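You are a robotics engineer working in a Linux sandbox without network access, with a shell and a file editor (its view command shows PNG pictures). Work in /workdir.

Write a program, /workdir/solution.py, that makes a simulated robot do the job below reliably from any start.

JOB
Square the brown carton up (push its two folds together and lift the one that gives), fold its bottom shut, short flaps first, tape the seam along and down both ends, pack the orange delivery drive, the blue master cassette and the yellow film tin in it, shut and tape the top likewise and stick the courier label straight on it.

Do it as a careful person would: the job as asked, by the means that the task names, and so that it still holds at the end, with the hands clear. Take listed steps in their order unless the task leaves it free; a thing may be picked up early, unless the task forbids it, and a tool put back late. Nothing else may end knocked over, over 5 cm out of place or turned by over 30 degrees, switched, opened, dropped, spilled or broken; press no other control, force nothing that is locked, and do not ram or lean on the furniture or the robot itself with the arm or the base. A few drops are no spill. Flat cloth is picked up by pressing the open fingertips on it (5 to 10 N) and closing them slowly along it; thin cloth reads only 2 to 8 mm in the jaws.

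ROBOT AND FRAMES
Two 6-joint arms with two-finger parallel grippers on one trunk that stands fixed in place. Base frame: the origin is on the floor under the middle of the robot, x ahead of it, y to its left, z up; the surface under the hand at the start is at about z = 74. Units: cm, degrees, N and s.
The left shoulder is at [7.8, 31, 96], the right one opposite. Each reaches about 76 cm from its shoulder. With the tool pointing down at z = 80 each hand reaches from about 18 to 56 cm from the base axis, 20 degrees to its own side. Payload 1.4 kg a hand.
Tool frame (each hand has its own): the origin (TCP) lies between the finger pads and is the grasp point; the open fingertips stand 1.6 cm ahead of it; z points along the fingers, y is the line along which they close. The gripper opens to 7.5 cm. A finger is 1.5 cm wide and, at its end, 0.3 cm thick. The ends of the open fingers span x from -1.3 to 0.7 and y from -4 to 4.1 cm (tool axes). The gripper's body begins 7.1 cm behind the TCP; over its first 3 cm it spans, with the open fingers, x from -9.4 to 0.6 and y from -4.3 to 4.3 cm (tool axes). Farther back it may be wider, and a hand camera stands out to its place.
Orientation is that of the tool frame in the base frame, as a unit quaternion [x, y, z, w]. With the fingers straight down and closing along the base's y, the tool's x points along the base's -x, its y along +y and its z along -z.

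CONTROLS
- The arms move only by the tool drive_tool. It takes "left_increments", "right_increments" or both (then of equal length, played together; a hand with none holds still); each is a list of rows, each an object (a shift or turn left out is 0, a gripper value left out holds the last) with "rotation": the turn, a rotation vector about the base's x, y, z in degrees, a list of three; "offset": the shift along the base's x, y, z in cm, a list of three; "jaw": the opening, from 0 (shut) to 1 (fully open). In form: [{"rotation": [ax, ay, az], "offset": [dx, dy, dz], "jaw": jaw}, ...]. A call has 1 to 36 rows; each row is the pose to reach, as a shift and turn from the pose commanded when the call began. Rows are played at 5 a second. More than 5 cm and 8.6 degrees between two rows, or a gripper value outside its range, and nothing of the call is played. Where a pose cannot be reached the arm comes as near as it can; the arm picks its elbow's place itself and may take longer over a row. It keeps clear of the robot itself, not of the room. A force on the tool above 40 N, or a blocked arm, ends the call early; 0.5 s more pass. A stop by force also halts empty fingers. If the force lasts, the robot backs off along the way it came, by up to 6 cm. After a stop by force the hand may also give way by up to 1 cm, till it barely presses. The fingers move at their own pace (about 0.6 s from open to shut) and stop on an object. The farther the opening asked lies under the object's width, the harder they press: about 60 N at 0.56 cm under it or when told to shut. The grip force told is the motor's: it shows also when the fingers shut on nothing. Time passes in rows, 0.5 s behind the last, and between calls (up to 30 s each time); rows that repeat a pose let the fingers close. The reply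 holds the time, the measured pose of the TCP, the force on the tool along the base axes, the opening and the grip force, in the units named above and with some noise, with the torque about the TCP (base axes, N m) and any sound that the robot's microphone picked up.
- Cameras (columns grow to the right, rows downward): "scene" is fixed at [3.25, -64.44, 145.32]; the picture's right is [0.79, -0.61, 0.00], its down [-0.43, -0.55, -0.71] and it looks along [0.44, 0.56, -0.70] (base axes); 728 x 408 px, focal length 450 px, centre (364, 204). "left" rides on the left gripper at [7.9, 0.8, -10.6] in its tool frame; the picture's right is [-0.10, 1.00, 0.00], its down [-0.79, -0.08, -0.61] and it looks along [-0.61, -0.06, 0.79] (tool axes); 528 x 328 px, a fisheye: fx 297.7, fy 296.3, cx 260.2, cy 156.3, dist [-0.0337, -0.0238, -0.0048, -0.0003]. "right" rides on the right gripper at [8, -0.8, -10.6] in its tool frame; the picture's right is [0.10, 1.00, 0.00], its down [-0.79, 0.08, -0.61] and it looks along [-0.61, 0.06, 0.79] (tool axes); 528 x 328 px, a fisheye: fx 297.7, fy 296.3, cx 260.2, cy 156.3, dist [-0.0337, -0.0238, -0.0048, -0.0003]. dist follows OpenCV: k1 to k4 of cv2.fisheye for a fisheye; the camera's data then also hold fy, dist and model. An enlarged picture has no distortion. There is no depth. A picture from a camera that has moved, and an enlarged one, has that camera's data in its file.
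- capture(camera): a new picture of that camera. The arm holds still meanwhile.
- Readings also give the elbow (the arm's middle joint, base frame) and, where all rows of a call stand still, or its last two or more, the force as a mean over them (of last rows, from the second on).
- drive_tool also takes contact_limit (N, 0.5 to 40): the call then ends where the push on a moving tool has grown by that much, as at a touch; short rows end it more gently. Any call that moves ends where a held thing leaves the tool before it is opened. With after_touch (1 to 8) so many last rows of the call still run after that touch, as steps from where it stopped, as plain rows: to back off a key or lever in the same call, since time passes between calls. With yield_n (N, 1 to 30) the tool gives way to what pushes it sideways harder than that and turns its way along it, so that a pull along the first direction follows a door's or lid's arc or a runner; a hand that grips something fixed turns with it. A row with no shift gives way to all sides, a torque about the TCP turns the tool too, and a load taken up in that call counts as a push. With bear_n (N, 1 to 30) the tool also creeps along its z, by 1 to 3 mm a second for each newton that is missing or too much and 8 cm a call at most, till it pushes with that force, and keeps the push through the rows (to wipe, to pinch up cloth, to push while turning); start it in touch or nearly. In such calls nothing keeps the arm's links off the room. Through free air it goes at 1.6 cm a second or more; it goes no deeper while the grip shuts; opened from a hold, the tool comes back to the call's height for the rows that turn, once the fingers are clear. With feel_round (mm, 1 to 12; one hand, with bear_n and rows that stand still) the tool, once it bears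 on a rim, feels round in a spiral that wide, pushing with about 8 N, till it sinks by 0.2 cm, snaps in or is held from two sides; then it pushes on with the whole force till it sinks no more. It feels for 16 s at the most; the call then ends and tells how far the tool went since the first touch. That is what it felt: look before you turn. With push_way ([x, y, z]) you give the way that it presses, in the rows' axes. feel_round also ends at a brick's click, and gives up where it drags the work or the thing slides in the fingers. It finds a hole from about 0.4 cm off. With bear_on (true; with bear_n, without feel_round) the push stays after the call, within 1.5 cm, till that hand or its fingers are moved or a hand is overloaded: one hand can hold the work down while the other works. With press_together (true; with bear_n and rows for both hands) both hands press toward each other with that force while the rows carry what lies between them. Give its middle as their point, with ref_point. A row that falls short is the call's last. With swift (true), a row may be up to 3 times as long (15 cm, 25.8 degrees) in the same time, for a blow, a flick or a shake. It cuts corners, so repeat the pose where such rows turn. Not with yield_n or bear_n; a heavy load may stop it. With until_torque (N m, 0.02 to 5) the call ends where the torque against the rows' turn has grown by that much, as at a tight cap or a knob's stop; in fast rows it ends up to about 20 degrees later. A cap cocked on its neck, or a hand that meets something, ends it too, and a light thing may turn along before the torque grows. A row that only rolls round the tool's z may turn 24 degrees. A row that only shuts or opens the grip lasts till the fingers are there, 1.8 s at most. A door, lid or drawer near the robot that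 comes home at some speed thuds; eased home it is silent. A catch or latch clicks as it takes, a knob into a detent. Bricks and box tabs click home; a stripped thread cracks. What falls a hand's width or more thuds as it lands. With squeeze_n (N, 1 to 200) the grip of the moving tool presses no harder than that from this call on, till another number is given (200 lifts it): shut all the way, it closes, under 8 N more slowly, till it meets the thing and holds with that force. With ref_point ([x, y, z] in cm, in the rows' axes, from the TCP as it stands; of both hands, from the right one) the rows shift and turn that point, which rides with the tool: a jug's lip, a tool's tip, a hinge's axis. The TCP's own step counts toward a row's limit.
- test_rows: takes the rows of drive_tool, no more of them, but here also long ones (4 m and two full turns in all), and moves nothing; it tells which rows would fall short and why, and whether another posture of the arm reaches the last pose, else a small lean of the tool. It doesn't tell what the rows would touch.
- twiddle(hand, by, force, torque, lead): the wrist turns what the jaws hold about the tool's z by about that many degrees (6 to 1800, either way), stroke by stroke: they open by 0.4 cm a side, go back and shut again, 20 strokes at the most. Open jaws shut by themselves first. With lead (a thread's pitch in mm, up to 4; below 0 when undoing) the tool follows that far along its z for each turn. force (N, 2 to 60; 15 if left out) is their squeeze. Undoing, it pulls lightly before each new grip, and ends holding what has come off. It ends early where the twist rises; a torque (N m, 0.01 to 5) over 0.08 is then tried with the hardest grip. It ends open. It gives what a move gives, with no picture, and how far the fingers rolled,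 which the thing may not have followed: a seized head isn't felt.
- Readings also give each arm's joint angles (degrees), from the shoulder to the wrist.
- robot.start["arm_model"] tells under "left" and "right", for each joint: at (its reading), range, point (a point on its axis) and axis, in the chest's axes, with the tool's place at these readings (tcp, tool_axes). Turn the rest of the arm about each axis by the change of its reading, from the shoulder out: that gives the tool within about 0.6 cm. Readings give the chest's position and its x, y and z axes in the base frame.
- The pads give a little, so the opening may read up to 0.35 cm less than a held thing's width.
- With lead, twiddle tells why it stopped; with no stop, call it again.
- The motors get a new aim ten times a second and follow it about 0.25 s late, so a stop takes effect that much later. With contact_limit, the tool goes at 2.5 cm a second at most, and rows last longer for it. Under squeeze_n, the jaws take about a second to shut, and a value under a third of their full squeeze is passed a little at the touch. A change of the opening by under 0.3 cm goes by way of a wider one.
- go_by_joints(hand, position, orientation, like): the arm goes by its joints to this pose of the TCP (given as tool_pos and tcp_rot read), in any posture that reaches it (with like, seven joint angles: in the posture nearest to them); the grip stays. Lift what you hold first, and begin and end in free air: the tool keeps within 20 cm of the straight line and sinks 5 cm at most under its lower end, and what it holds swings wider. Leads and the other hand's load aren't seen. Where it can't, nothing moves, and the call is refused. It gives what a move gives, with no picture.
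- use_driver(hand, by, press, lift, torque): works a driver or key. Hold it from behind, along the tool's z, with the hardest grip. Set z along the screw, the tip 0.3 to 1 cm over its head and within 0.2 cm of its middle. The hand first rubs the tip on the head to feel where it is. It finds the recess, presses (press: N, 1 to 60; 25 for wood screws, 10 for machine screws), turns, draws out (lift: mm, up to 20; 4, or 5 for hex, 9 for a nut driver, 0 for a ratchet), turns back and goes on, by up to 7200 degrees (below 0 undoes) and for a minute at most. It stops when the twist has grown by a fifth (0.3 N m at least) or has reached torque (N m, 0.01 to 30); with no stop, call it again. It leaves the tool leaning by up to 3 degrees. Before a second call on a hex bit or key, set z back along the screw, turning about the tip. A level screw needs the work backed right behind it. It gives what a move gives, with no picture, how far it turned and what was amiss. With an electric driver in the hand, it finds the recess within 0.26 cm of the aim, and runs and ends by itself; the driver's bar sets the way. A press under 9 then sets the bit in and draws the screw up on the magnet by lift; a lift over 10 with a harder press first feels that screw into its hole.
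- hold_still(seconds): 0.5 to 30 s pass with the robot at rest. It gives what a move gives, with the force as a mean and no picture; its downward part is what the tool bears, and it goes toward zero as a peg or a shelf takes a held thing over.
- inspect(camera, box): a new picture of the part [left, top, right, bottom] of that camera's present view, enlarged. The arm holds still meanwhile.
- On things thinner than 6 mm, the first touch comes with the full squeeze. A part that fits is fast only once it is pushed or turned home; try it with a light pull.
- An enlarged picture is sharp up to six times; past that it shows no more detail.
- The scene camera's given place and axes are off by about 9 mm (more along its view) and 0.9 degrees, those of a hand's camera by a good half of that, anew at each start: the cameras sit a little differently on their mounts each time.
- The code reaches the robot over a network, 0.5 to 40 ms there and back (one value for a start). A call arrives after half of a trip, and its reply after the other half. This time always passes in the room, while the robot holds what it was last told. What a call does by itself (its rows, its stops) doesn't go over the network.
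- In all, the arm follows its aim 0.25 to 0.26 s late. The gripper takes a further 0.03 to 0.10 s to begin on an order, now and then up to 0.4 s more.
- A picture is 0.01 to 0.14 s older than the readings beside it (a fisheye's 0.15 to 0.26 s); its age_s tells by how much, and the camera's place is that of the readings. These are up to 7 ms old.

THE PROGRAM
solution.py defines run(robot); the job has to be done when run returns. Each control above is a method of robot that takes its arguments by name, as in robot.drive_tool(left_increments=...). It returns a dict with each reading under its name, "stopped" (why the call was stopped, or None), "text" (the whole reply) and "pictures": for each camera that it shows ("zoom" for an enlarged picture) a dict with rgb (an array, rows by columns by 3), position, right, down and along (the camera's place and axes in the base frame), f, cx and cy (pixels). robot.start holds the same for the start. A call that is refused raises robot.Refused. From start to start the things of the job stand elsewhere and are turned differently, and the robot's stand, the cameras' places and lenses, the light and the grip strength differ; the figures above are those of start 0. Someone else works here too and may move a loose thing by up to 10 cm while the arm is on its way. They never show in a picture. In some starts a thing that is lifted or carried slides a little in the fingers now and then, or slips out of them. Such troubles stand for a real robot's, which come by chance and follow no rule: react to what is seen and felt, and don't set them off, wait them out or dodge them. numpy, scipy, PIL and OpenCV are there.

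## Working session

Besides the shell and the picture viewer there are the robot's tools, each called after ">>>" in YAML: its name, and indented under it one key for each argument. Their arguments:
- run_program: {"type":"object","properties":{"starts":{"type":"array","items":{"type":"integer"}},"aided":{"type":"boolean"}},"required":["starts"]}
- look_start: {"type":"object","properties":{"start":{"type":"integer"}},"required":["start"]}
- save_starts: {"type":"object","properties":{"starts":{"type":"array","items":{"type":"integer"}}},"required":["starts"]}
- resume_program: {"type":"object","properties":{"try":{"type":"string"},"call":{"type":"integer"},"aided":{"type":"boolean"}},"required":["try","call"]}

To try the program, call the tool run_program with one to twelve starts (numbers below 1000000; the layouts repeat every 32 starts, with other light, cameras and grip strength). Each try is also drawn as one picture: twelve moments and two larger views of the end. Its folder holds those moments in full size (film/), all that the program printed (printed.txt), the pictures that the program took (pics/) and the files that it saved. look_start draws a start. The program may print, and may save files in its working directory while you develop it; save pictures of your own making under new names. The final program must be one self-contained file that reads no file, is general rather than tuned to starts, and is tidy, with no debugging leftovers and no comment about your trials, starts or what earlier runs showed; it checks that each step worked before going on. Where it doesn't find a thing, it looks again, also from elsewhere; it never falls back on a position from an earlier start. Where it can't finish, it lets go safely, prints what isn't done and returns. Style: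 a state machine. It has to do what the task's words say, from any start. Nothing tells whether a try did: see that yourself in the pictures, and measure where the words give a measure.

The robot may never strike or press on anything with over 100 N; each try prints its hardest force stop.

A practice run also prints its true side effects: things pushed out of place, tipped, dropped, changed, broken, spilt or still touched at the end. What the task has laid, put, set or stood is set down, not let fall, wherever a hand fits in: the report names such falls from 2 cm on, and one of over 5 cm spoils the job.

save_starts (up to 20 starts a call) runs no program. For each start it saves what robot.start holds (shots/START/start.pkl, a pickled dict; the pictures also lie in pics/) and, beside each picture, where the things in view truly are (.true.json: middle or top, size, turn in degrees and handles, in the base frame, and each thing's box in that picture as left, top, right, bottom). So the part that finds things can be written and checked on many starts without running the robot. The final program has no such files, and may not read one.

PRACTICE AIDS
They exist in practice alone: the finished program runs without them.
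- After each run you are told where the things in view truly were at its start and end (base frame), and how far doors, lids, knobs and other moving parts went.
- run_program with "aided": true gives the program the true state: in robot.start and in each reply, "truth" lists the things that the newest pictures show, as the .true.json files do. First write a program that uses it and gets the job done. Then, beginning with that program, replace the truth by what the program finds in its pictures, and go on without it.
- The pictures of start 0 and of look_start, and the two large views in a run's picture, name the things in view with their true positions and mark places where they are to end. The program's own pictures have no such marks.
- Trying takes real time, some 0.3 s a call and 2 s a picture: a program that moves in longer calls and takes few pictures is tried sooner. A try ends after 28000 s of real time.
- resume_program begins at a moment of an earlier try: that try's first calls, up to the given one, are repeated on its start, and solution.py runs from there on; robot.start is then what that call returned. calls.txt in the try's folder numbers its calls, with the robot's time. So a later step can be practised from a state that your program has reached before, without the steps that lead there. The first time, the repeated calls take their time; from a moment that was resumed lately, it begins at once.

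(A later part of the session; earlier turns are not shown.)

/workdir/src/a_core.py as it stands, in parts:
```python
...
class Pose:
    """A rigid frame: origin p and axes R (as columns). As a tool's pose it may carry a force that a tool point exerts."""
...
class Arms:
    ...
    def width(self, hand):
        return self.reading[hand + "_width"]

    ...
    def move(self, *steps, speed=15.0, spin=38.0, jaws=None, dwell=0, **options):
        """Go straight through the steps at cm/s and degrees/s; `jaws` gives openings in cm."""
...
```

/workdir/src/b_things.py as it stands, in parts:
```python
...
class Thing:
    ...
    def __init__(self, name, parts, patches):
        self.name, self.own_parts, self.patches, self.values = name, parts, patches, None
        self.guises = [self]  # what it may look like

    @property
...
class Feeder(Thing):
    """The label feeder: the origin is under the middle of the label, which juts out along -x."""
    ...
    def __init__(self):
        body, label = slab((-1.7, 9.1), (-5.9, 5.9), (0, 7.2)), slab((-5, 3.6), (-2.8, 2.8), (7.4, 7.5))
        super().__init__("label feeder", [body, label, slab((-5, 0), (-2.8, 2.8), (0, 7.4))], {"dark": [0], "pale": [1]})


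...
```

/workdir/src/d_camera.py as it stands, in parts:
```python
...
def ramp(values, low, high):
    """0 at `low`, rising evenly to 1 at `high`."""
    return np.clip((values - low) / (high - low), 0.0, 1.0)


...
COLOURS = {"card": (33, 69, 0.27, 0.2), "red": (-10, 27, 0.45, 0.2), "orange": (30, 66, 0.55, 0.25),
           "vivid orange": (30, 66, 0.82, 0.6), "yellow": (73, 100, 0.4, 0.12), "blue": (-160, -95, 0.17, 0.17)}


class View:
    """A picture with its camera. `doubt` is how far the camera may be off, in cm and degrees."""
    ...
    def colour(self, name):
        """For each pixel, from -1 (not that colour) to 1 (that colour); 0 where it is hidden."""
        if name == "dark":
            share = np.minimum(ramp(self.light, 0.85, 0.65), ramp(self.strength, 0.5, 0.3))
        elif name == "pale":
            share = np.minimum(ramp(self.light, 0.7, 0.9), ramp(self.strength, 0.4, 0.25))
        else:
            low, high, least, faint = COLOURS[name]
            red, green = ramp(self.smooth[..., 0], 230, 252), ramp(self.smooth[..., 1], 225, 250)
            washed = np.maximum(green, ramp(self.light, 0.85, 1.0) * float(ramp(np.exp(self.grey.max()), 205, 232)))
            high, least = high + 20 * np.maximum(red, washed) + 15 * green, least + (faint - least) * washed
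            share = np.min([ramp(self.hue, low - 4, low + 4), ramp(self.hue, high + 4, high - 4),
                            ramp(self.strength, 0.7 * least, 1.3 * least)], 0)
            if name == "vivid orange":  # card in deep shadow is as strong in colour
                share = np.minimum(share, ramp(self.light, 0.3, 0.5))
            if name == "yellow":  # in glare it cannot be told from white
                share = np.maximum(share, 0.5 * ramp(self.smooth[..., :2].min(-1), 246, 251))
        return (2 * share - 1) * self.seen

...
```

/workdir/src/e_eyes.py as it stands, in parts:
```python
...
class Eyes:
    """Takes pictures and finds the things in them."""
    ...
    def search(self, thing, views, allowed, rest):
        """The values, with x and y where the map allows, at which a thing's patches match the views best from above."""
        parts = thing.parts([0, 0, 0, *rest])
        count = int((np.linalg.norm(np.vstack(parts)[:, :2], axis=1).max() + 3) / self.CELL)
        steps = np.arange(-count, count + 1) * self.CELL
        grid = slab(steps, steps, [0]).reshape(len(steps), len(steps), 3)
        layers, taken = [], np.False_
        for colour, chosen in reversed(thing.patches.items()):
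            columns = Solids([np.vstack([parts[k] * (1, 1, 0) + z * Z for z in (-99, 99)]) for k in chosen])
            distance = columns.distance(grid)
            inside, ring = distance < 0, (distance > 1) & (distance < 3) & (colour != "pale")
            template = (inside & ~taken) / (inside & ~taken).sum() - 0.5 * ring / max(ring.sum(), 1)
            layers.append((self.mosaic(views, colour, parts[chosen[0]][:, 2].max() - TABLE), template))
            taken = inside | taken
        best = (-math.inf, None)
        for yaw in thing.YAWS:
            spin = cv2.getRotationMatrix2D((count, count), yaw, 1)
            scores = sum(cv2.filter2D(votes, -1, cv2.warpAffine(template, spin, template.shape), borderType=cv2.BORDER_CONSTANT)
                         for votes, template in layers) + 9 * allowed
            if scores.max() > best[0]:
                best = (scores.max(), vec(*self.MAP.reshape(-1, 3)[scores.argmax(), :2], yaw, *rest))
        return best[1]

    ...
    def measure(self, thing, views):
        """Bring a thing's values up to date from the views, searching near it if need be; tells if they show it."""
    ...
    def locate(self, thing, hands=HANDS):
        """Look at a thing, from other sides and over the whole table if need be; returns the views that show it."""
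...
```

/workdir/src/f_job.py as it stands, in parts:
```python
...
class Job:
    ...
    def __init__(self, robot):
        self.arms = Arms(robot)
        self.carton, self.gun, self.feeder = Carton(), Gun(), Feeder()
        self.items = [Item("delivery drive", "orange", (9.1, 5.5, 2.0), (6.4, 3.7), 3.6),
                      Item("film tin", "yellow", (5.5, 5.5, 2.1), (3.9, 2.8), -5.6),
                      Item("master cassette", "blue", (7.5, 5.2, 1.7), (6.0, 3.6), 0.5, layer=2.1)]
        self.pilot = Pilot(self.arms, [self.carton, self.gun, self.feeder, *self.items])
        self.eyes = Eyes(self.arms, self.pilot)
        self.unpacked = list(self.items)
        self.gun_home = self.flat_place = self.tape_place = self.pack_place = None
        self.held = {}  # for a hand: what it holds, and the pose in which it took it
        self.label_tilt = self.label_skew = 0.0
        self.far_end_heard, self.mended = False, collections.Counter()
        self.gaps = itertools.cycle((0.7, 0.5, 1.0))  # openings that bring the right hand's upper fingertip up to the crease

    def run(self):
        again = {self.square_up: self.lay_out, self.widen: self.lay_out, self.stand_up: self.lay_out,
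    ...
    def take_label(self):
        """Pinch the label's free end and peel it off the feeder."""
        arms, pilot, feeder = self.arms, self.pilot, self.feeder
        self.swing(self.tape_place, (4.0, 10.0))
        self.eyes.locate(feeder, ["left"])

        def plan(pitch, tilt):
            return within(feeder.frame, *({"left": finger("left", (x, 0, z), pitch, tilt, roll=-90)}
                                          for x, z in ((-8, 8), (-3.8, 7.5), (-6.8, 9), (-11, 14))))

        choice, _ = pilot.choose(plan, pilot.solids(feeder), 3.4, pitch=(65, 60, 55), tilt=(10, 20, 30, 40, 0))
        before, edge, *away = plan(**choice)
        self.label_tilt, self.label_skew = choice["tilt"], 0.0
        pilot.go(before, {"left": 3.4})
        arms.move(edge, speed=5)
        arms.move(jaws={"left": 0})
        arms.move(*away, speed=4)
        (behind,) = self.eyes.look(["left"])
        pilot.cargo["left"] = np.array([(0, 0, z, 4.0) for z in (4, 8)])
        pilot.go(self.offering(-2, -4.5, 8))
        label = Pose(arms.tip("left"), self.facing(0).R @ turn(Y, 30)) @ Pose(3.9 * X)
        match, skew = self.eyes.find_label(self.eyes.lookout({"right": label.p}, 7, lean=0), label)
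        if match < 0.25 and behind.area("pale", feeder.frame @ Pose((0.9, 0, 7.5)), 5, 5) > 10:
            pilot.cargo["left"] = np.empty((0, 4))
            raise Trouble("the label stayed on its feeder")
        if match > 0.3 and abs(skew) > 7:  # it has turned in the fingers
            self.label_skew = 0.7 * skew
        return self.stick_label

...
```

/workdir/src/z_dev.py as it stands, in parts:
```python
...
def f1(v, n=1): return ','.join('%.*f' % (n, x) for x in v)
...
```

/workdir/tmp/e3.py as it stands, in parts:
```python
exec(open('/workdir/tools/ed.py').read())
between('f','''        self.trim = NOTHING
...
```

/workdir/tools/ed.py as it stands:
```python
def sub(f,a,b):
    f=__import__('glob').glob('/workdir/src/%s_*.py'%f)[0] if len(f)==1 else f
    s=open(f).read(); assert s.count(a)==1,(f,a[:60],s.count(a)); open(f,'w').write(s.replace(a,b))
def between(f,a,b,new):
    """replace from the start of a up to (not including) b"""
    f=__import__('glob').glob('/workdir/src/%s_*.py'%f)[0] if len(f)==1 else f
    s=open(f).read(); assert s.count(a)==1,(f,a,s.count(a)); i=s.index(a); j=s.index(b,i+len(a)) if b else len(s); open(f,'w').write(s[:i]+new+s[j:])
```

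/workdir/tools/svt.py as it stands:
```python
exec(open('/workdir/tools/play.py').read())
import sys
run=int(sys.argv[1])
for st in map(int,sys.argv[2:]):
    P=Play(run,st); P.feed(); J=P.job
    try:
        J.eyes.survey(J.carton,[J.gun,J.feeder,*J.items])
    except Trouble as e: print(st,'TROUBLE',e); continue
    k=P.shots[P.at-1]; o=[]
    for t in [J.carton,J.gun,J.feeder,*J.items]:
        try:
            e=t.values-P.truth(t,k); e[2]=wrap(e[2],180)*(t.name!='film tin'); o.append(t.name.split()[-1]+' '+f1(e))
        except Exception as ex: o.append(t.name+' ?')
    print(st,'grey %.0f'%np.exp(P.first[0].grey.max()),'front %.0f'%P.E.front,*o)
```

```bash
cd /workdir && cat > /tmp/e.py <<'EOF'
exec(open('/workdir/tools/ed.py').read())
sub('b','{"dark": [0], "pale": [1]})','{"black": [0], "white": [1]})')
sub('d','''"blue": (-160, -95, 0.17, 0.17)}
''','''"blue": (-160, -95, 0.17, 0.17)}
# For each grey: where its light, as a share of the table's, begins and is beyond doubt; and the same for its strength.
GREYS = {"black": (0.8, 0.45, 0.5, 0.3), "dark": (0.85, 0.65, 0.5, 0.3), "pale": (0.7, 0.9, 0.4, 0.25), "white": (0.8, 1.1, 0.4, 0.25)}
''')
between('d','''        if name == "dark":''','''        else:
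            low, high, least, faint''','''        if name in GREYS:
            share = np.minimum(ramp(self.light, *GREYS[name][:2]), ramp(self.strength, *GREYS[name][2:]))
''')
sub('e','''(colour != "pale")''','''(colour not in ("pale", "white"))''')
sub('f','''        self.eyes.locate(feeder, ["left"])

        def plan(pitch, tilt):''','''        self.eyes.locate(feeder, ["left"])
        nip = next(self.nips)

        def plan(pitch, tilt):''')
sub('f','((-8, 8), (-3.8, 7.5), (-6.8, 9), (-11, 14))','((-8, 8.1), (nip, 7.7), (-6.8, 9), (-11, 14))')
sub('f','''        arms.move(jaws={"left": 0})
        arms.move(*away, speed=4)''','''        try:
            arms.move(jaws={"left": 0})
        except Trouble:  # the upper finger has met the feeder's edge
            if arms.width("left") > 0.3:
                raise
        arms.move(*away, speed=4)''')
sub('f','''up to the crease
''','''up to the crease
        self.nips = itertools.cycle((-3.9, -3.4, -4.4))  # places along the label at which to pinch it
''')
EOF
python3 /tmp/e.py; sed -n 84,104p src/d_camera.py; (timeout 550 python3 tools/svt.py 84 136 147 140 > /tmp/a.txt & timeout 550 python3 tools/svt.py 82 60 59 55 > /tmp/b.txt; wait); cat /tmp/a.txt /tmp/b.txt; cat src/c_pilot.py
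```

```text
        return View(self.sample(grid), Pose(self.pose.p, axes), vec(focal, focal), vec(half, half), self.doubt,
                    seen=seen, grey=self.grey)

    def colour(self, name):
        """For each pixel, from -1 (not that colour) to 1 (that colour); 0 where it is hidden."""
        if name in GREYS:
            share = np.minimum(ramp(self.light, *GREYS[name][:2]), ramp(self.strength, *GREYS[name][2:]))
        else:
            low, high, least, faint = COLOURS[name]
            red, green = ramp(self.smooth[..., 0], 230, 252), ramp(self.smooth[..., 1], 225, 250)
            washed = np.maximum(green, ramp(self.light, 0.85, 1.0) * float(ramp(np.exp(self.grey.max()), 205, 232)))
            high, least = high + 20 * np.maximum(red, washed) + 15 * green, least + (faint - least) * washed
            share = np.min([ramp(self.hue, low - 4, low + 4), ramp(self.hue, high + 4, high - 4),
                            ramp(self.strength, 0.7 * least, 1.3 * least)], 0)
            if name == "vivid orange":  # card in deep shadow is as strong in colour
                share = np.minimum(share, ramp(self.light, 0.3, 0.5))
            if name == "yellow":  # in glare it cannot be told from white
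                share = np.maximum(share, 0.5 * ramp(self.smooth[..., :2].min(-1), 246, 251))
        return (2 * share - 1) * self.seen

    def area(self, colour, frame, length, width):
136 grey 246 front 38 carton 0.0,-0.2,0.0,0.0 gun 0.5,-0.3,1.0 feeder -0.5,-1.0,-43.0 drive -0.4,-0.1,1.0 tin 0.1,-0.3,0.0 cassette -0.4,0.2,-1.0
147 grey 193 front 28 carton 0.1,0.2,0.5,0.0 gun 1.0,0.1,1.0 feeder 1.1,0.5,-4.0 drive 0.0,0.3,2.0 tin 0.1,0.4,0.0 cassette 0.1,0.4,2.0
140 grey 187 front 34 carton 0.5,0.2,0.0,0.0 gun 1.3,0.4,0.0 feeder 1.2,0.4,-7.0 drive 0.4,0.4,0.0 tin 0.7,-0.1,-0.0 cassette 0.5,0.3,0.0
60 grey 165 front 34 carton 0.3,0.1,-0.4,0.0 gun 0.6,-0.3,-2.0 feeder 1.1,0.3,-6.0 drive 0.0,0.3,-3.0 tin 0.5,0.2,-0.0 cassette 0.1,0.1,0.0
59 grey 176 front 38 carton -0.2,-0.5,-0.0,0.0 gun 0.5,-0.5,-6.0 feeder 0.0,-0.5,-12.0 drive -0.4,-0.1,-3.0 tin -0.2,-0.2,-0.0 cassette -0.3,-0.3,1.0
55 grey 193 front 38 carton 0.5,0.6,0.5,0.0 gun 1.1,0.5,-2.0 feeder 0.7,1.0,-9.0 drive 0.5,0.7,2.0 tin 0.2,0.5,-0.0 cassette 0.1,0.3,-1.0
# ---------------------------------------------------------------- finding poses and ways that keep clear

class Pilot:
    """Rates poses by the room that they leave, picks among plans, and takes the hands through free air."""

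    AMPLE = 1.5
    ELBOW = 38.0  # with the elbow bent less than this, the force reading is wild
    # Balls that fill a hand, in the tool frame: x, y, z, radius, and the share of the opening that adds to y.
    HAND = np.array([(x, side * y, z, radius, side * share)
                     for x, y, z, radius, share in ((-0.3, 0.1, 1.1, 0.6, 0.5), (-1.0, 0.2, -1.2, 1.2, 0.5),
                                                    (-2.0, 0.4, -4.2, 1.8, 0.5), (-4.6, 0.4, -3.2, 1.4, 0.5),
                                                    (-8.0, 0.5, -5.6, 1.6, 0.5), (-1.0, 2.8, -8.7, 1.8, 0),
                                                    (-7.8, 2.8, -8.7, 1.8, 0))
                     for side in (1, -1)]
                    + [(-4.4, 0, -12.5, 3.5, 0), (3.5, 0, -12.2, 1.2, 0), (8.7, 0, -11.6, 2.5, 0)])
    FINGERS = 6  # so many of the balls are the fingers' ends

    def __init__(self, arms, things):
        self.arms, self.things = arms, things
        self.cargo = {hand: np.empty((0, 4)) for hand in HANDS}  # balls round what a hand carries

    def solids(self, *spared):
        return Solids([part for thing in self.things if thing not in spared and thing.values is not None
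                       for part in thing.parts()])

    def balls(self, hand, joints, opening, laden=True):
        """Centres and radii of balls round a hand, its cargo, upper arm, wrist and forearm."""
        pose, points, axes = self.arms.model[hand].chain(joints)
        own = np.vstack([self.HAND[:, :4] + np.outer(self.HAND[:, 4], (0, opening, 0, 0))] + [self.cargo[hand]] * laden)
        elbow = points[2] + 6 * unit(np.cross(points[3] - points[2], axes[2]))
        wrist = points[4] + np.outer((-3.5, 2.0), SIDE[hand] * axes[4])
        centres = np.vstack([pose @ own[:, :3], np.linspace(points[1], points[2], 5)[2:], wrist, np.linspace(points[3], elbow, 4)])
        return centres, np.r_[own[:, 3], 4.5, 4.5, 6.0, 4.0, 4.5, 6.0, 4.0, 4.0, 5.0]

    def busy(self, hand):
        return self.arms.aim[hand].force.any() or len(self.cargo[hand]) > 0

    def margin(self, step, avoid=None, opening=0.0, beside=None):
        """The least room in cm at a step, to joint limits (at five degrees a cm), the robot, the table and solids.

        `beside` holds the balls of hands that stay where they are.
        """
        rooms, shapes = [], dict(beside or {})
        for hand, pose in step.items():
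            model = self.arms.model[hand]
            joints = model.posture(pose)
            centres, radii = self.balls(hand, joints, opening)
            short = np.linalg.norm(centres[:2].mean(0) - pose @ self.HAND[:2, :3].mean(0))
            rooms.append((centres[:, 2] - radii)[self.FINGERS:len(self.HAND)].min() - TABLE + 1.0)
            if avoid:
                rooms.append((avoid.distance(centres) - radii).min())
            ordered = self.arms.strained(hand, joints, pose)
            if pose.force.any():
                centres = self.balls(hand, ordered, opening)[0]
            shapes[hand] = (centres, radii)
            trunk = np.linalg.norm(np.maximum(centres[:, ::2] - (14.2, 84.5), 0), axis=1)
            shoulder = np.linalg.norm(np.maximum(centres - model.points[0], (-99, -99, 4)) - 4 * Z, axis=1) - 5
            pole = np.linalg.norm(centres[:, :2] - (-1.5, 0), axis=1) + 1.5
            rooms += [(np.min([trunk, shoulder, pole], 0) - radii).min() - 1.5,
                      min(model.room(joints) - 3, model.room(ordered) - 3, min(joints[2], ordered[2]) - self.ELBOW) / 5 - short]
        if len(shapes) == 2:
            rooms.append(self.apart(*shapes.values()))
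        return min(rooms)

    @staticmethod
    def apart(first, second):
        distances = np.linalg.norm(first[0][:, None] - second[0], axis=-1)
        return (distances - 1.2 * (first[1][:, None] + second[1])).min()

    def choose(self, plan, avoid=None, opening=0.0, **ranges):
        """The values, early in their ranges, with which plan(**values) gives steps with ample room; and that room."""
        best = (-math.inf, None, None)
        beside = {hand: self.balls(hand, self.arms.joints(hand), self.arms.width(hand)) for hand in HANDS if self.busy(hand)}
        for ranks in sorted(itertools.product(*(range(len(values)) for values in ranges.values())), key=sum):
            cost, room = 0.08 * sum(ranks), self.AMPLE
            if room - cost <= best[0]:
                break
            choice = {name: values[rank] for (name, values), rank in zip(ranges.items(), ranks)}
            for step in plan(**choice):
                room = min(room, self.margin(step, avoid, opening, beside))
                if room - cost <= best[0]:
                    break
            else:
                best = (room - cost, choice, room)
        return best[1:]

    def steps(self, plan, *rooms, **ranges):
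        """The steps of the plan with the values that choose() picks."""
        return plan(**self.choose(plan, *rooms, **ranges)[0])

    def pair(self, plan, *rooms, **ranges):
        """Steps for both hands together, each with the values that suit it."""
        return together(*(self.steps(plan, *rooms, hand=[hand], **ranges) for hand in HANDS))

    def bent(self, hand, pose):
        """Joint angles for a pose, with the hand drawn toward the shoulder as far as it takes to keep the elbow bent."""
        joints = self.arms.model[hand].solve(pose, 6.0)[0]
        return joints + max(self.ELBOW + 8 - joints[2], 0) * vec(0, -0.5, 1, -0.5, 0, 0)

    def way(self, hand, places, goal, opening):
        """Poses from a hand's place to the goal that keep clear of the things and the other arm; and the room lacking."""
        arms, model, other = self.arms, self.arms.model[hand], OTHER[hand]
        begin, avoid = places[hand].shifted(NOTHING), self.solids()
        beside = self.balls(other, arms.model[other].solve(places[other])[0], arms.width(other))

        def room(pose):
            return self.margin({hand: pose}, avoid, opening, {other: beside})

        def ladder(pose):
            return np.array([model.solve(pose)[0]] + [self.bent(hand, pose.shifted(3 * k * Z)) for k in range(1, 10)])

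        ends = [(pose.p, room(pose) - 0.3) for pose in (begin, goal)]
        ups, downs, rise = ladder(begin), ladder(goal), round((goal.p[2] - begin.p[2]) / 3)
        routes = []
        for up, down in {(0, 0), (1, 1), (3, 0), (0, 3), *((k + max(rise, 0), k + max(-rise, 0)) for k in (0, 1, 2, 4, 6))}:
            first, last = ups[:up + 1], downs[:down + 1][::-1]
            for shoulder, elbow in ((0, 0), (-15, 0), (-25, 22)):
                middle = (first[-1] + last[0]) / 2 + (0, shoulder, elbow, 0, 0, 0)
                routes.append(np.vstack([first, middle, last]))
        best = (math.inf, None, None)
        for knots in sorted(routes, key=lambda knots: np.abs(np.diff(knots, axis=0)).max(1).sum()):
            legs = np.abs(np.diff(knots, axis=0)).max(1)
            cost, poses = 0.01 * legs.sum(), []
            for joints in np.vstack([np.linspace(a, b, int(leg / 5) + 2)[1:] for a, b, leg in zip(knots, knots[1:], legs)]):
                if cost >= best[0]:
                    break
                poses.append(model.chain(joints)[0])
                wanted = min(2.0, *(least + 0.3 * np.linalg.norm(poses[-1].p - end) for end, least in ends))
                cost += max(0.0, wanted - room(poses[-1])) ** 2
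            if cost < best[0]:
                best = (cost, poses[:-1] + [goal], cost - 0.01 * legs.sum())
        return best[1], best[2] + max(0.0, -self.apart(self.balls(hand, downs[0], opening), beside)) ** 2

    def go(self, step, jaws=None, speed=22.0):
        """Take the hands to a step through free air, one after the other; an idle hand makes way if it has to."""
        arms, jaws = self.arms, jaws or {}
        for hand in step:
            arms.anchor(hand)
        orders = [list(order) for order in itertools.permutations(step.items())]
        orders += [[(other, self.parked(other)), *order] for order in orders for other in [OTHER[order[0][0]]]
                   if not self.busy(other)]
        best = (math.inf, None)
        for order in orders:
            places, legs, lack = dict(arms.aim), [], 0.0
            for hand, goal in order:
                if hand in jaws or (places[hand].gap(goal) > (0.1, 0.5)).any():
                    poses, lacking = self.way(hand, places, goal, max(arms.width(hand), jaws.get(hand, 0)))
                    places[hand], lack = goal, lack + lacking
                    legs.append((hand, poses))
            best = min(best, (lack, legs), key=lambda option: option[0])
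            if lack < 0.5:
                break
        for hand, poses in best[1]:
            arms.move(*({hand: pose} for pose in poses), speed=speed, spin=41, jaws={hand: jaws[hand]} if hand in jaws else {})

    @staticmethod
    def parked(hand):
        return finger(hand, (34, 36 * SIDE[hand], 95), 15)

    def park(self, *hands):
        self.go({hand: self.parked(hand) for hand in hands or HANDS})

    def outward(self, hand, point):
        """The heading from a hand's shoulder to a point."""
        return heading(point - self.arms.model[hand].points[0])

    def reach(self, hand, points):
        """The level distance from a hand's shoulder to points."""
        return np.linalg.norm((points - self.arms.model[hand].points[0])[..., :2], axis=-1)
```

```bash
cd /workdir && cat > /tmp/e.py <<'EOF'
exec(open('/workdir/tools/ed.py').read())
sub('b','''        self.guises = [self]  # what it may look like
''','''        self.guises, self.top_patches = [self], patches  # what it may look like, and how it shows on the map
''')
sub('b','''{"black": [0], "white": [1]})
''','''{"black": [0], "white": [1]})
        self.top_patches = {"dark": [0], "pale": [1]}
''')
sub('e','''(colour not in ("pale", "white"))''','''(colour != "pale")''')
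sub('e','''reversed(thing.patches.items())''','''reversed(thing.top_patches.items())''')
EOF
python3 /tmp/e.py; cat > tools/fdtest.py <<'EOF'
exec(open('/workdir/tools/lib.py').read())
import sys
D=pickle.load(open('/workdir/tmp/fdset.pkl','rb'))[int(sys.argv[1])::2]; F=Feeder(); E=Eyes(None,None); rng=np.random.default_rng(0); R=[]
for d in D:
    V=View(d['rgb'],Pose(d['p'],d['R']),d['focal'],d['centre'],(.15,.35),d['dist'],d['seen'])
    F.values=d['truth']+rng.normal(size=3)*(1,1,13); ok=E.measure(F,[V]); R.append((ok,*(F.values-d['truth'])))
R=np.array(R); ok=R[:,0]>.4
print('fails',(~ok).sum(),'err',f1(R[ok,1:].mean(0),2),'sd',f1(R[ok,1:].std(0),2),'max',f1(abs(R[ok,1:]).max(0)),[d['key'][1:] for d,o in zip(D,ok) if not o])
EOF
(timeout 570 python3 tools/fdtest.py 0 > /tmp/a.txt &  timeout 570 python3 tools/fdtest.py 1 > /tmp/b.txt; wait); cat /tmp/a.txt /tmp/b.txt; sed -n '/== take_gun/,$p' runs/084_start134/log.txt | cut -c1-210 | sed -n 20,62p; sed -n 1,128p src/f_job.py; sed -n '/def take_gun/,/def check_tape/p' src/f_job.py
```

```text
fails 1 err 0.15,0.15,-0.00 sd 0.31,0.31,0.51 max 1.0,0.8,1.0 [(59, 573)]
fails 0 err 0.12,0.14,0.04 sd 0.29,0.32,0.53 max 0.8,0.8,0.9 []
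#342 t483 == pack L[-5.1,-0.9,9.6] F0,0,1 w6.6|  box 38.6,2.5,79.0 y-210 r-0 p-0 th87 bot 97?/93/90/90 top 1/0/0/1
#352 t493 == look_inside L[2.8,14.1,13.5] F0,0,-0 w7.5| R[-16.0,4.2,10.7] F-0,-0,0 w7.5|  box 38.6,2.5,79.0 y-210 r-0 p-0 th87 bot 94?/93/90/90? top 1/0/0/1
#372 t524 == pack L[2.6,-1.2,9.6] F-0,0,1 w6.3|  box 38.6,2.5,79.0 y-210 r-0 p-0 th87 bot 94?/92/90/90? top 1/0/0/1
#383 t536 == look_inside L[2.9,14.3,13.5] F0,0,0 w7.5| R[-15.8,4.1,10.4] F-1,0,3 w7.5|  box 38.6,2.5,79.0 y-210 r-0 p-0 th87 bot 94?/92/90/90? top 1/0/0/1
   ['-3.4,1.2,-3.0 t8', '5.4,1.4,-2.9 t4', '-0.9,1.3,-0.9 t1']
#393 t550 == spread_flaps L[2.9,14.2,13.3] F0,0,1 w7.5| R[-16.0,4.6,10.8] F0,-0,-0 w7.5|  box 38.5,2.7,79.0 y-209 r-0 p-0 th87 bot 94?/92/90/90 top 1/0/-1/-1
#408 t576 == short_flaps L[3.1,14.2,13.6] F0,-0,-1 w7.5| R[-15.7,4.4,10.6] F-0,0,1 w7.5|  box 38.4,2.4,79.0 y-209 r-0 p-0 th87 bot 94?/90/90/90? top 91/92/-1/-1
#431 t616 == long_flaps L[-5.7,1.0,-0.3] F1,-0,-23 w3.6| R[-0.0,-9.6,6.0] F-0,-3,2 w0.0|  box 44.1,-4.4,79.0 y65 r-0 p0 th87 bot 89/89/90/90? top 90/92/89/90
#434 t618 == turn_gun L[-5.7,1.0,-0.3] F1,-0,-23 w3.6|  box 44.1,-4.4,79.0 y65 r-0 p0 th87 bot 89/89/90/90? top 90/92/89/90
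#441 t629 == take_gun L[-5.7,1.0,-0.2] F1,-0,-23 w3.6|  true 34.4,-18.9,1.3 a90|  box 44.1,-4.4,79.0 y65 r-0 p-0 th87 bot 89/89/90/90? top 90/92/89/90
  #445 stopped: stopped in row 18 (right hand): the arm was blocked; the commanded pose is now the measured one
!! #445 tape: stopped in row 18 (right hand): the arm was blocked; the commanded pose is now the measured one
#445 t640    L[-5.0,1.0,1.2] F-0,-0,-0 w3.6| R[7.0,-1.9,2.3] F-0.1,-0.0,-4.9 w2.2|  true 7.3,-0.3,1.8 a15|  box 44.8,-4.8,79.0 y65 r0 p0 th87 bot 89?/89?/90/90? top 90/92/84/84
#477 t692 == long_flaps L[-5.5,0.6,-0.2] F1,-0,-23 w3.6| R[0.0,-9.7,5.7] F-0,-3,2 w0.0|  box 44.7,-4.8,79.0 y65 r-0 p-0 th87 bot 89?/89/90?/90? top 90/91/90/90
#480 t695 == turn_gun L[-5.5,0.6,-0.3] F1,-0,-22 w3.6|  box 44.7,-4.8,79.0 y65 r-0 p0 th87 bot 89?/89/90?/90 top 90/91/90/90
#487 t706 == take_gun L[-5.5,0.6,-0.3] F1,-0,-22 w3.6|  true 34.3,-19.0,1.4 a91|  box 44.7,-4.8,79.0 y65 r-0 p-0 th87 bot 89?/89/90?/90? top 90/91/90/90
  #491 stopped: stopped in row 18 (right hand): the arm was blocked; the commanded pose is now the measured one
!! #491 tape: stopped in row 18 (right hand): the arm was blocked; the commanded pose is now the measured one
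#491 t717    L[-4.7,0.5,1.2] F-0,-0,0 w3.6| R[7.3,-1.2,2.8] F-0.1,-0.1,-4.8 w2.2|  true 7.7,-0.6,2.3 a15|  box 45.2,-5.2,79.0 y65 r0 p0 th87 bot 89?/89?/90?/90? top 90/91/80/82
#523 t767 == long_flaps L[-5.4,0.6,-0.3] F1,-0,-22 w3.6| R[0.2,-9.8,5.7] F0,-2,2 w0.0|  box 45.1,-5.1,79.0 y64 r-0 p-0 th87 bot 89?/89/90?/90? top 90/90/90/90
#526 t770 == turn_gun L[-5.5,0.6,-0.3] F1,-0,-22 w3.6|  box 45.1,-5.1,79.0 y64 r-0 p-0 th87 bot 89?/89/90?/90? top 90/90/90/90
#533 t782 == take_gun L[-5.5,0.6,-0.3] F1,-0,-22 w3.6|  true 34.8,-18.4,1.4 a92|  box 45.1,-5.1,79.0 y64 r-0 p-0 th87 bot 89?/89/90?/90? top 90/90/90/90
  #539 sight shift 0.3 roller 8.7,0.3,3.2
#539 t793    L[-5.5,0.6,-0.2] F1,0,-22 w3.6| R[9.0,0.7,3.4] F-0.0,0.2,-0.8 w2.2|  true 8.9,0.8,3.0 a8|  box 45.1,-5.1,79.0 y64 r0 p0 th87 bot 89?/89?/90?/90? top 90/90/90/90
  #552 on the far end ..x.x.x....x
  #558 on the flaps ..x.x
  #568 along the seam .xxxxxxx
  #586 heard: snap
  #587 on the near end ....x....x..x...
#588 t850 == tape L[0.6,5.5,3.7] F-0,0,1 w0.0| R[-16.6,-0.1,-4.2] F-0.7,-0.9,1.3 w2.2|  true -16.4,0.1,-4.5 a33|  box 45.1,-5.1,79.0 y64 r0 p0 th87 bot 89?/89?/90?/90? top 90/90/90/90
  #589 LACK 9 put_back right
#594 t866 == lay_gun_down  box 45.1,-5.1,79.0 y64 r0 p0 th87 bot 89?/89?/90?/90? top 90/90/90/90
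  #607 contrast 65 65 67 70 68 68 69 70 64 65 67 68 67 69 70 71 72 46 34
  #607 contrast 75 45 38
  #607 contrast 23 22 18
#610 t886 == check_tape L[0.4,3.0,7.6] F0,0,-1 w0.0|  box 45.1,-5.1,79.0 y64 r0 p0 th87 bot 89?/89?/90?/90 top 90/90/90/90
  #623 label 0.49 skew 0.0
#623 t906 == take_label L[-2.1,-4.4,8.2] F4,-1,-2 w0.0| R[-3.5,-11.5,16.4] F-0,-1,3 w7.5|  box 45.1,-5.1,79.0 y64 r-0 p-0 th87 bot 89?/89?/90/90? top 90/90/90/90
#631 t927 == stick_label R[-2.8,0.1,4.7] F-0,-1,2 w0.0|  box 45.1,-5.1,79.0 y64 r-0 p-0 th87 bot 89?/89?/90/90? top 90/90/90/90
  #638 label 0.89 skew 1.4
  #638 label 0.84 skew 0.7
  #638 label 0.64 skew 5.6
#638 t933 == check_label L[-12.5,3.5,9.6] F0,0,-1 w7.5| R[-9.5,-15.3,14.1] F0,-0,1 w7.5|  box 45.1,-5.1,79.0 y64 r0 p0 th87 bot 89?/89?/90?/90? top 90/90/90/90
# ---------------------------------------------------------------- the job

class Taper:
    """Guides the gun's roller over the carton. In the lid's frame x runs along the seam, away from the robot."""

    END = 11.6  # x of the roller's axis when it touches an end wall
    PUSH = 7.0
    DRIFT = 0.04  # the laden wrist lets the roller drift left by that much for each cm that it comes nearer
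    ROLLER = Gun.TAPING_HOLD.inv() @ Gun.ROLLER

    def __init__(self, arms, lid):
        self.arms, self.lid, self.trim = arms, lid, NOTHING
        self.low = -5.1 if lid.p[2] > TABLE + 13 else -4.1  # the top's tape ends where the bottom's does

    def step(self, x, z, lean, force=NOTHING):
        """The step that has the roller at x and z on the seam and the handle leaning back."""
        c, s, _ = spoke(lean)
        axes = np.array([(s, 0, -c), (c, 0, s), (0, -1, 0)]).T @ Gun.TAPING_HOLD.R
        return {"right": self.lid @ placing(self.ROLLER, (x, self.DRIFT * x, z), axes, force)}

    def far_steps(self):
        end = self.END
        return [self.step(10, 5.5, 20), self.step(8.5, 2.8, 8), self.step(end + 2.9, 2.2, 18), self.step(end + 2.9, self.low, 5),
                self.step(end, -1, 5, -self.PUSH * X)]

    def near_steps(self):
        end, push = -self.END, self.PUSH * X
        return [self.step(-9, 1.3, 50, -6 * Z), self.step(end - 1.6, -1, 56), self.step(end, -1, 56, push),
                self.step(end, self.low, 56, push), self.step(end - 4.5, -4, 33)]

    def steadying(self, x=1, yaw=0, tilt=35):
        """Steps that press the left fingertips on the lid, out of the other arm's way."""
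        return within(self.lid, *({"left": finger("left", (x, y, z), 25, tilt, -press * Z, yaw)}
                                  for y, z, press in ((5, 4, 0), (3, 0.4, 0), (3, 0.4, 21))))

    def roller(self):
        return self.lid.inv() @ (self.arms.pose("right") @ self.ROLLER)

    def sight(self, bare, view):
        """Allow for how far off the seam the roller shows in the left hand's view; `bare` is that view without the gun."""
        ys, (x, y, z) = np.arange(-70, 71) / 10, self.roller()

        def across(view, image, xs, zs):
            return view.sample(self.lid @ slab(xs, zs, ys).reshape(-1, len(ys), 3)[..., (0, 2, 1)], image.astype(np.float32))

        light = np.log(across(bare, bare.light * bare.seen, range(-1, 4), [0]).mean(0) + 0.01)
        dip = (np.minimum(np.roll(light, 4), np.roll(light, -4)) - light) * (np.abs(ys) < 2.5)
        changed = ramp(np.abs(np.log((view.smooth + 9) / (bare.smooth + 9))).max(-1), 0.2, 0.4)
        tape = ramp(view.strength, 0.3, 0.5) * (1 + changed) - 1
        band = across(view, tape * view.seen, [x - 1.2], z - np.linspace(0.4, 1.8, 6)).mean(0)
        match = np.convolve(band, np.ones(49) / 49, "same")
        if match.max() < 0.3:
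            raise Trouble("the tape gun's roller does not show over the seam")
        seam, trust = (ys[dip.argmax()], min(match.max() / 0.65, 1) ** 2) if dip.max() > 0.06 else (0.0, 0.5)
        self.lid = self.lid @ Pose(max(trust, 0.5) * (seam + y - ys[match > match.max() - 0.01].mean()) * Y)

    def roll(self, x, z, lean, push=NOTHING, slack=0.7):
        """Take the roller to a place, trimming the force on the axes that it is free on; tells if tape was heard to unwind."""
        arms, free, calls = self.arms, push == 0, len(self.arms.heard)
        limit = vec(3.0, 1.0 if push.any() else 2.0, 3.0)
        for _ in range(4):
            arms.move(self.step(x, z, lean, push + self.trim * free), speed=5, spin=25)
            miss = ((x, self.DRIFT * x, z) - self.roller()) * free
            give = arms.model["right"].give(arms.joints("right"), self.ROLLER) @ self.lid.R
            compliance = np.radians(give.T @ (give * ArmModel.STIFFNESS[:, None]))
            self.trim = np.clip((self.trim + np.linalg.solve(compliance, miss)) * free, -limit, limit)
            if np.abs(miss[::2] if push.any() else miss).max() < slack:
                break
        if np.abs(miss[::2]).max() > 4.5:
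            raise Trouble("the tape gun is held up")
        return "rip" in " ".join(arms.heard[calls:])

    def up_far_end(self):
        """Tells whether the tape was heard to take."""
        end = self.END
        self.arms.move(self.far_steps()[2], speed=8)
        self.roll(end + 2.4, self.low, 5, slack=0.4)
        self.roll(end, self.low, 5, -1.5 * X, 0.45)
        self.lid = self.lid @ Pose(np.clip(self.roller()[0] - end, -1.5, 1.5) * X)
        unwound = [self.roll(end, z, 5, -self.PUSH * X) for z in np.linspace(self.low, -2.2, 4)]
        unwound += [any(self.roll(end, z, 5, -self.PUSH * X) for z in (-1.3, -0.9, -0.5))]
        self.roll(end, -0.4, 5, -2.5 * X)
        self.roll(end, 0.2, 5, -1.2 * X)
        self.roll(end - 1.0, 1.9, 7)
        self.roll(9.2, 1.9, 7, slack=0.5)
        self.roll(9.2, 1.4, 8, -3 * Z)
        return sum(unwound) > 1

    def begin_seam(self):
        """Roll toward the left hand, as far as it takes for the tape to hold the flaps."""
        unwound = [self.roll(x, 1.5, 9, -self.PUSH * Z) for x in (9.0, 7.7, 6.3)]
        unwound += [any(self.roll(x, 1.5, 10, -self.PUSH * Z) for x in (5.0, 4.3, 3.7))]
        if not any(unwound):
            raise Trouble("the tape did not take on the flaps")

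    def finish_seam(self):
        for x in np.linspace(3.4, -9.2, 8):
            lean = np.interp(x, (-9, -5, 1, 9), (50, 34, 18, 8))
            self.roll(x, 1.5, lean, -self.PUSH * Z)
            if abs(self.roller()[1] - self.DRIFT * x) > 0.8:  # the roller has strayed, and cannot slip back while it presses
                self.roll(x, 1.7, lean)
                self.roll(x, 1.5, lean, -self.PUSH * Z)

    def down_near_end(self):
        """The gun's cheek catches on the wall's edge, so the roller hops over it. Then the gun tips till its blade cuts."""
        arms, end, push = self.arms, -self.END, self.PUSH * X
        self.roll(-10, 1.8, 54, -Z, 1.5)
        self.roll(end - 1.4, 1.3, 56, slack=1.0)
        unwound, wall = [], end
        for z in (-0.8, -1.2, *np.linspace(-2.6, -5.6, 6)):
            if z > -2 and any(unwound):
                continue
            if z > -3 or self.roller()[2] > z + 1.7:
                self.trim, out = NOTHING, wall - (1.2 if z > -3 else 1.6)
                self.roll(out, self.roller()[2], 56, slack=3.0)
                self.roll(out, z, 56, slack=0.5)
                unwound += [self.roll(end, z, 56, 0.3 * push, 2.0)]
                wall = np.clip(self.roller()[0], end - 1.5, wall)
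            unwound += [self.roll(end, z, 56, push, 2.0 if z > -2 else 1.0)]
            if self.roller()[2] < (self.low + 0.2 if sum(unwound) > 2 else -4.9):
                break
        for lean in (48, 42, 37, 32):
            calls = len(arms.heard)
            self.roll(end, self.low + 0.5, lean, 4 * X, 3.0)
            if " ".join(arms.heard[calls:]).strip().endswith("snap"):
                break
        arms.move(self.near_steps()[-1], speed=6)

    def take_gun(self):
        """Take the gun with the camera on the roller's side."""
        arms = self.arms
        self.eyes.locate(self.gun, ["right"])
        self.turn_gun()
        self.grasp_gun(Gun.TAPING_HOLD, Gun.WEIGHT)
        hold = arms.aim["right"]
        arms.move({"right": hold.shifted(Z)}, {"right": hold.shifted(9 * Z)}, speed=8)
        return self.tape

    def tape(self):
        """Roll tape up the far end, along the seam and down the near end, and tip the gun to cut it."""
        carton, arms, pilot = self.carton, self.arms, self.pilot
        lid = self.facing(0, carton.lid)
        taper, bare = Taper(arms, lid), self.eyes.look(["left"])
        pilot.go(taper.far_steps()[0])
        arms.move(taper.far_steps()[1], speed=6)
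        taper.sight(*bare, *self.eyes.look(["left"]))
        self.far_end_heard = taper.up_far_end()
        taper.begin_seam()
        carton.taped = True

        def aside(yaw, pitch):
            return within(lid, {"left": finger("left", (0, 17, 7), pitch, 0, yaw=yaw)})

        arms.move(*within(lid, *({"left": finger("left", at, pitch)} for at, pitch in (((-5, 0, 0.5), 33), ((-6, 2, 3), 40), ((-6, 9, 3), 40)))), speed=8)
        arms.move(*pilot.steps(aside, pilot.solids(), yaw=(-30, -15, 0), pitch=(35, 45)))
        taper.finish_seam()

        def steady(**values):
            return [{**left, **right} for right in [{}] + taper.near_steps() for left in taper.steadying(**values)]

        steadying = pilot.steps(steady, x=(1, 3, -1, 5), yaw=(0, -20, 20), tilt=(35, 28, 42))[:3]
        pilot.go(steadying[0], {"left": 0})
        arms.move(*steadying[1:], speed=6)
        taper.down_near_end()
        arms.move(*steadying[::-1], speed=10)
        return self.lay_gun_down

    def lay_gun_down(self):
        self.put_back("right")
        return self.check_tape

    def check_tape(self):
```

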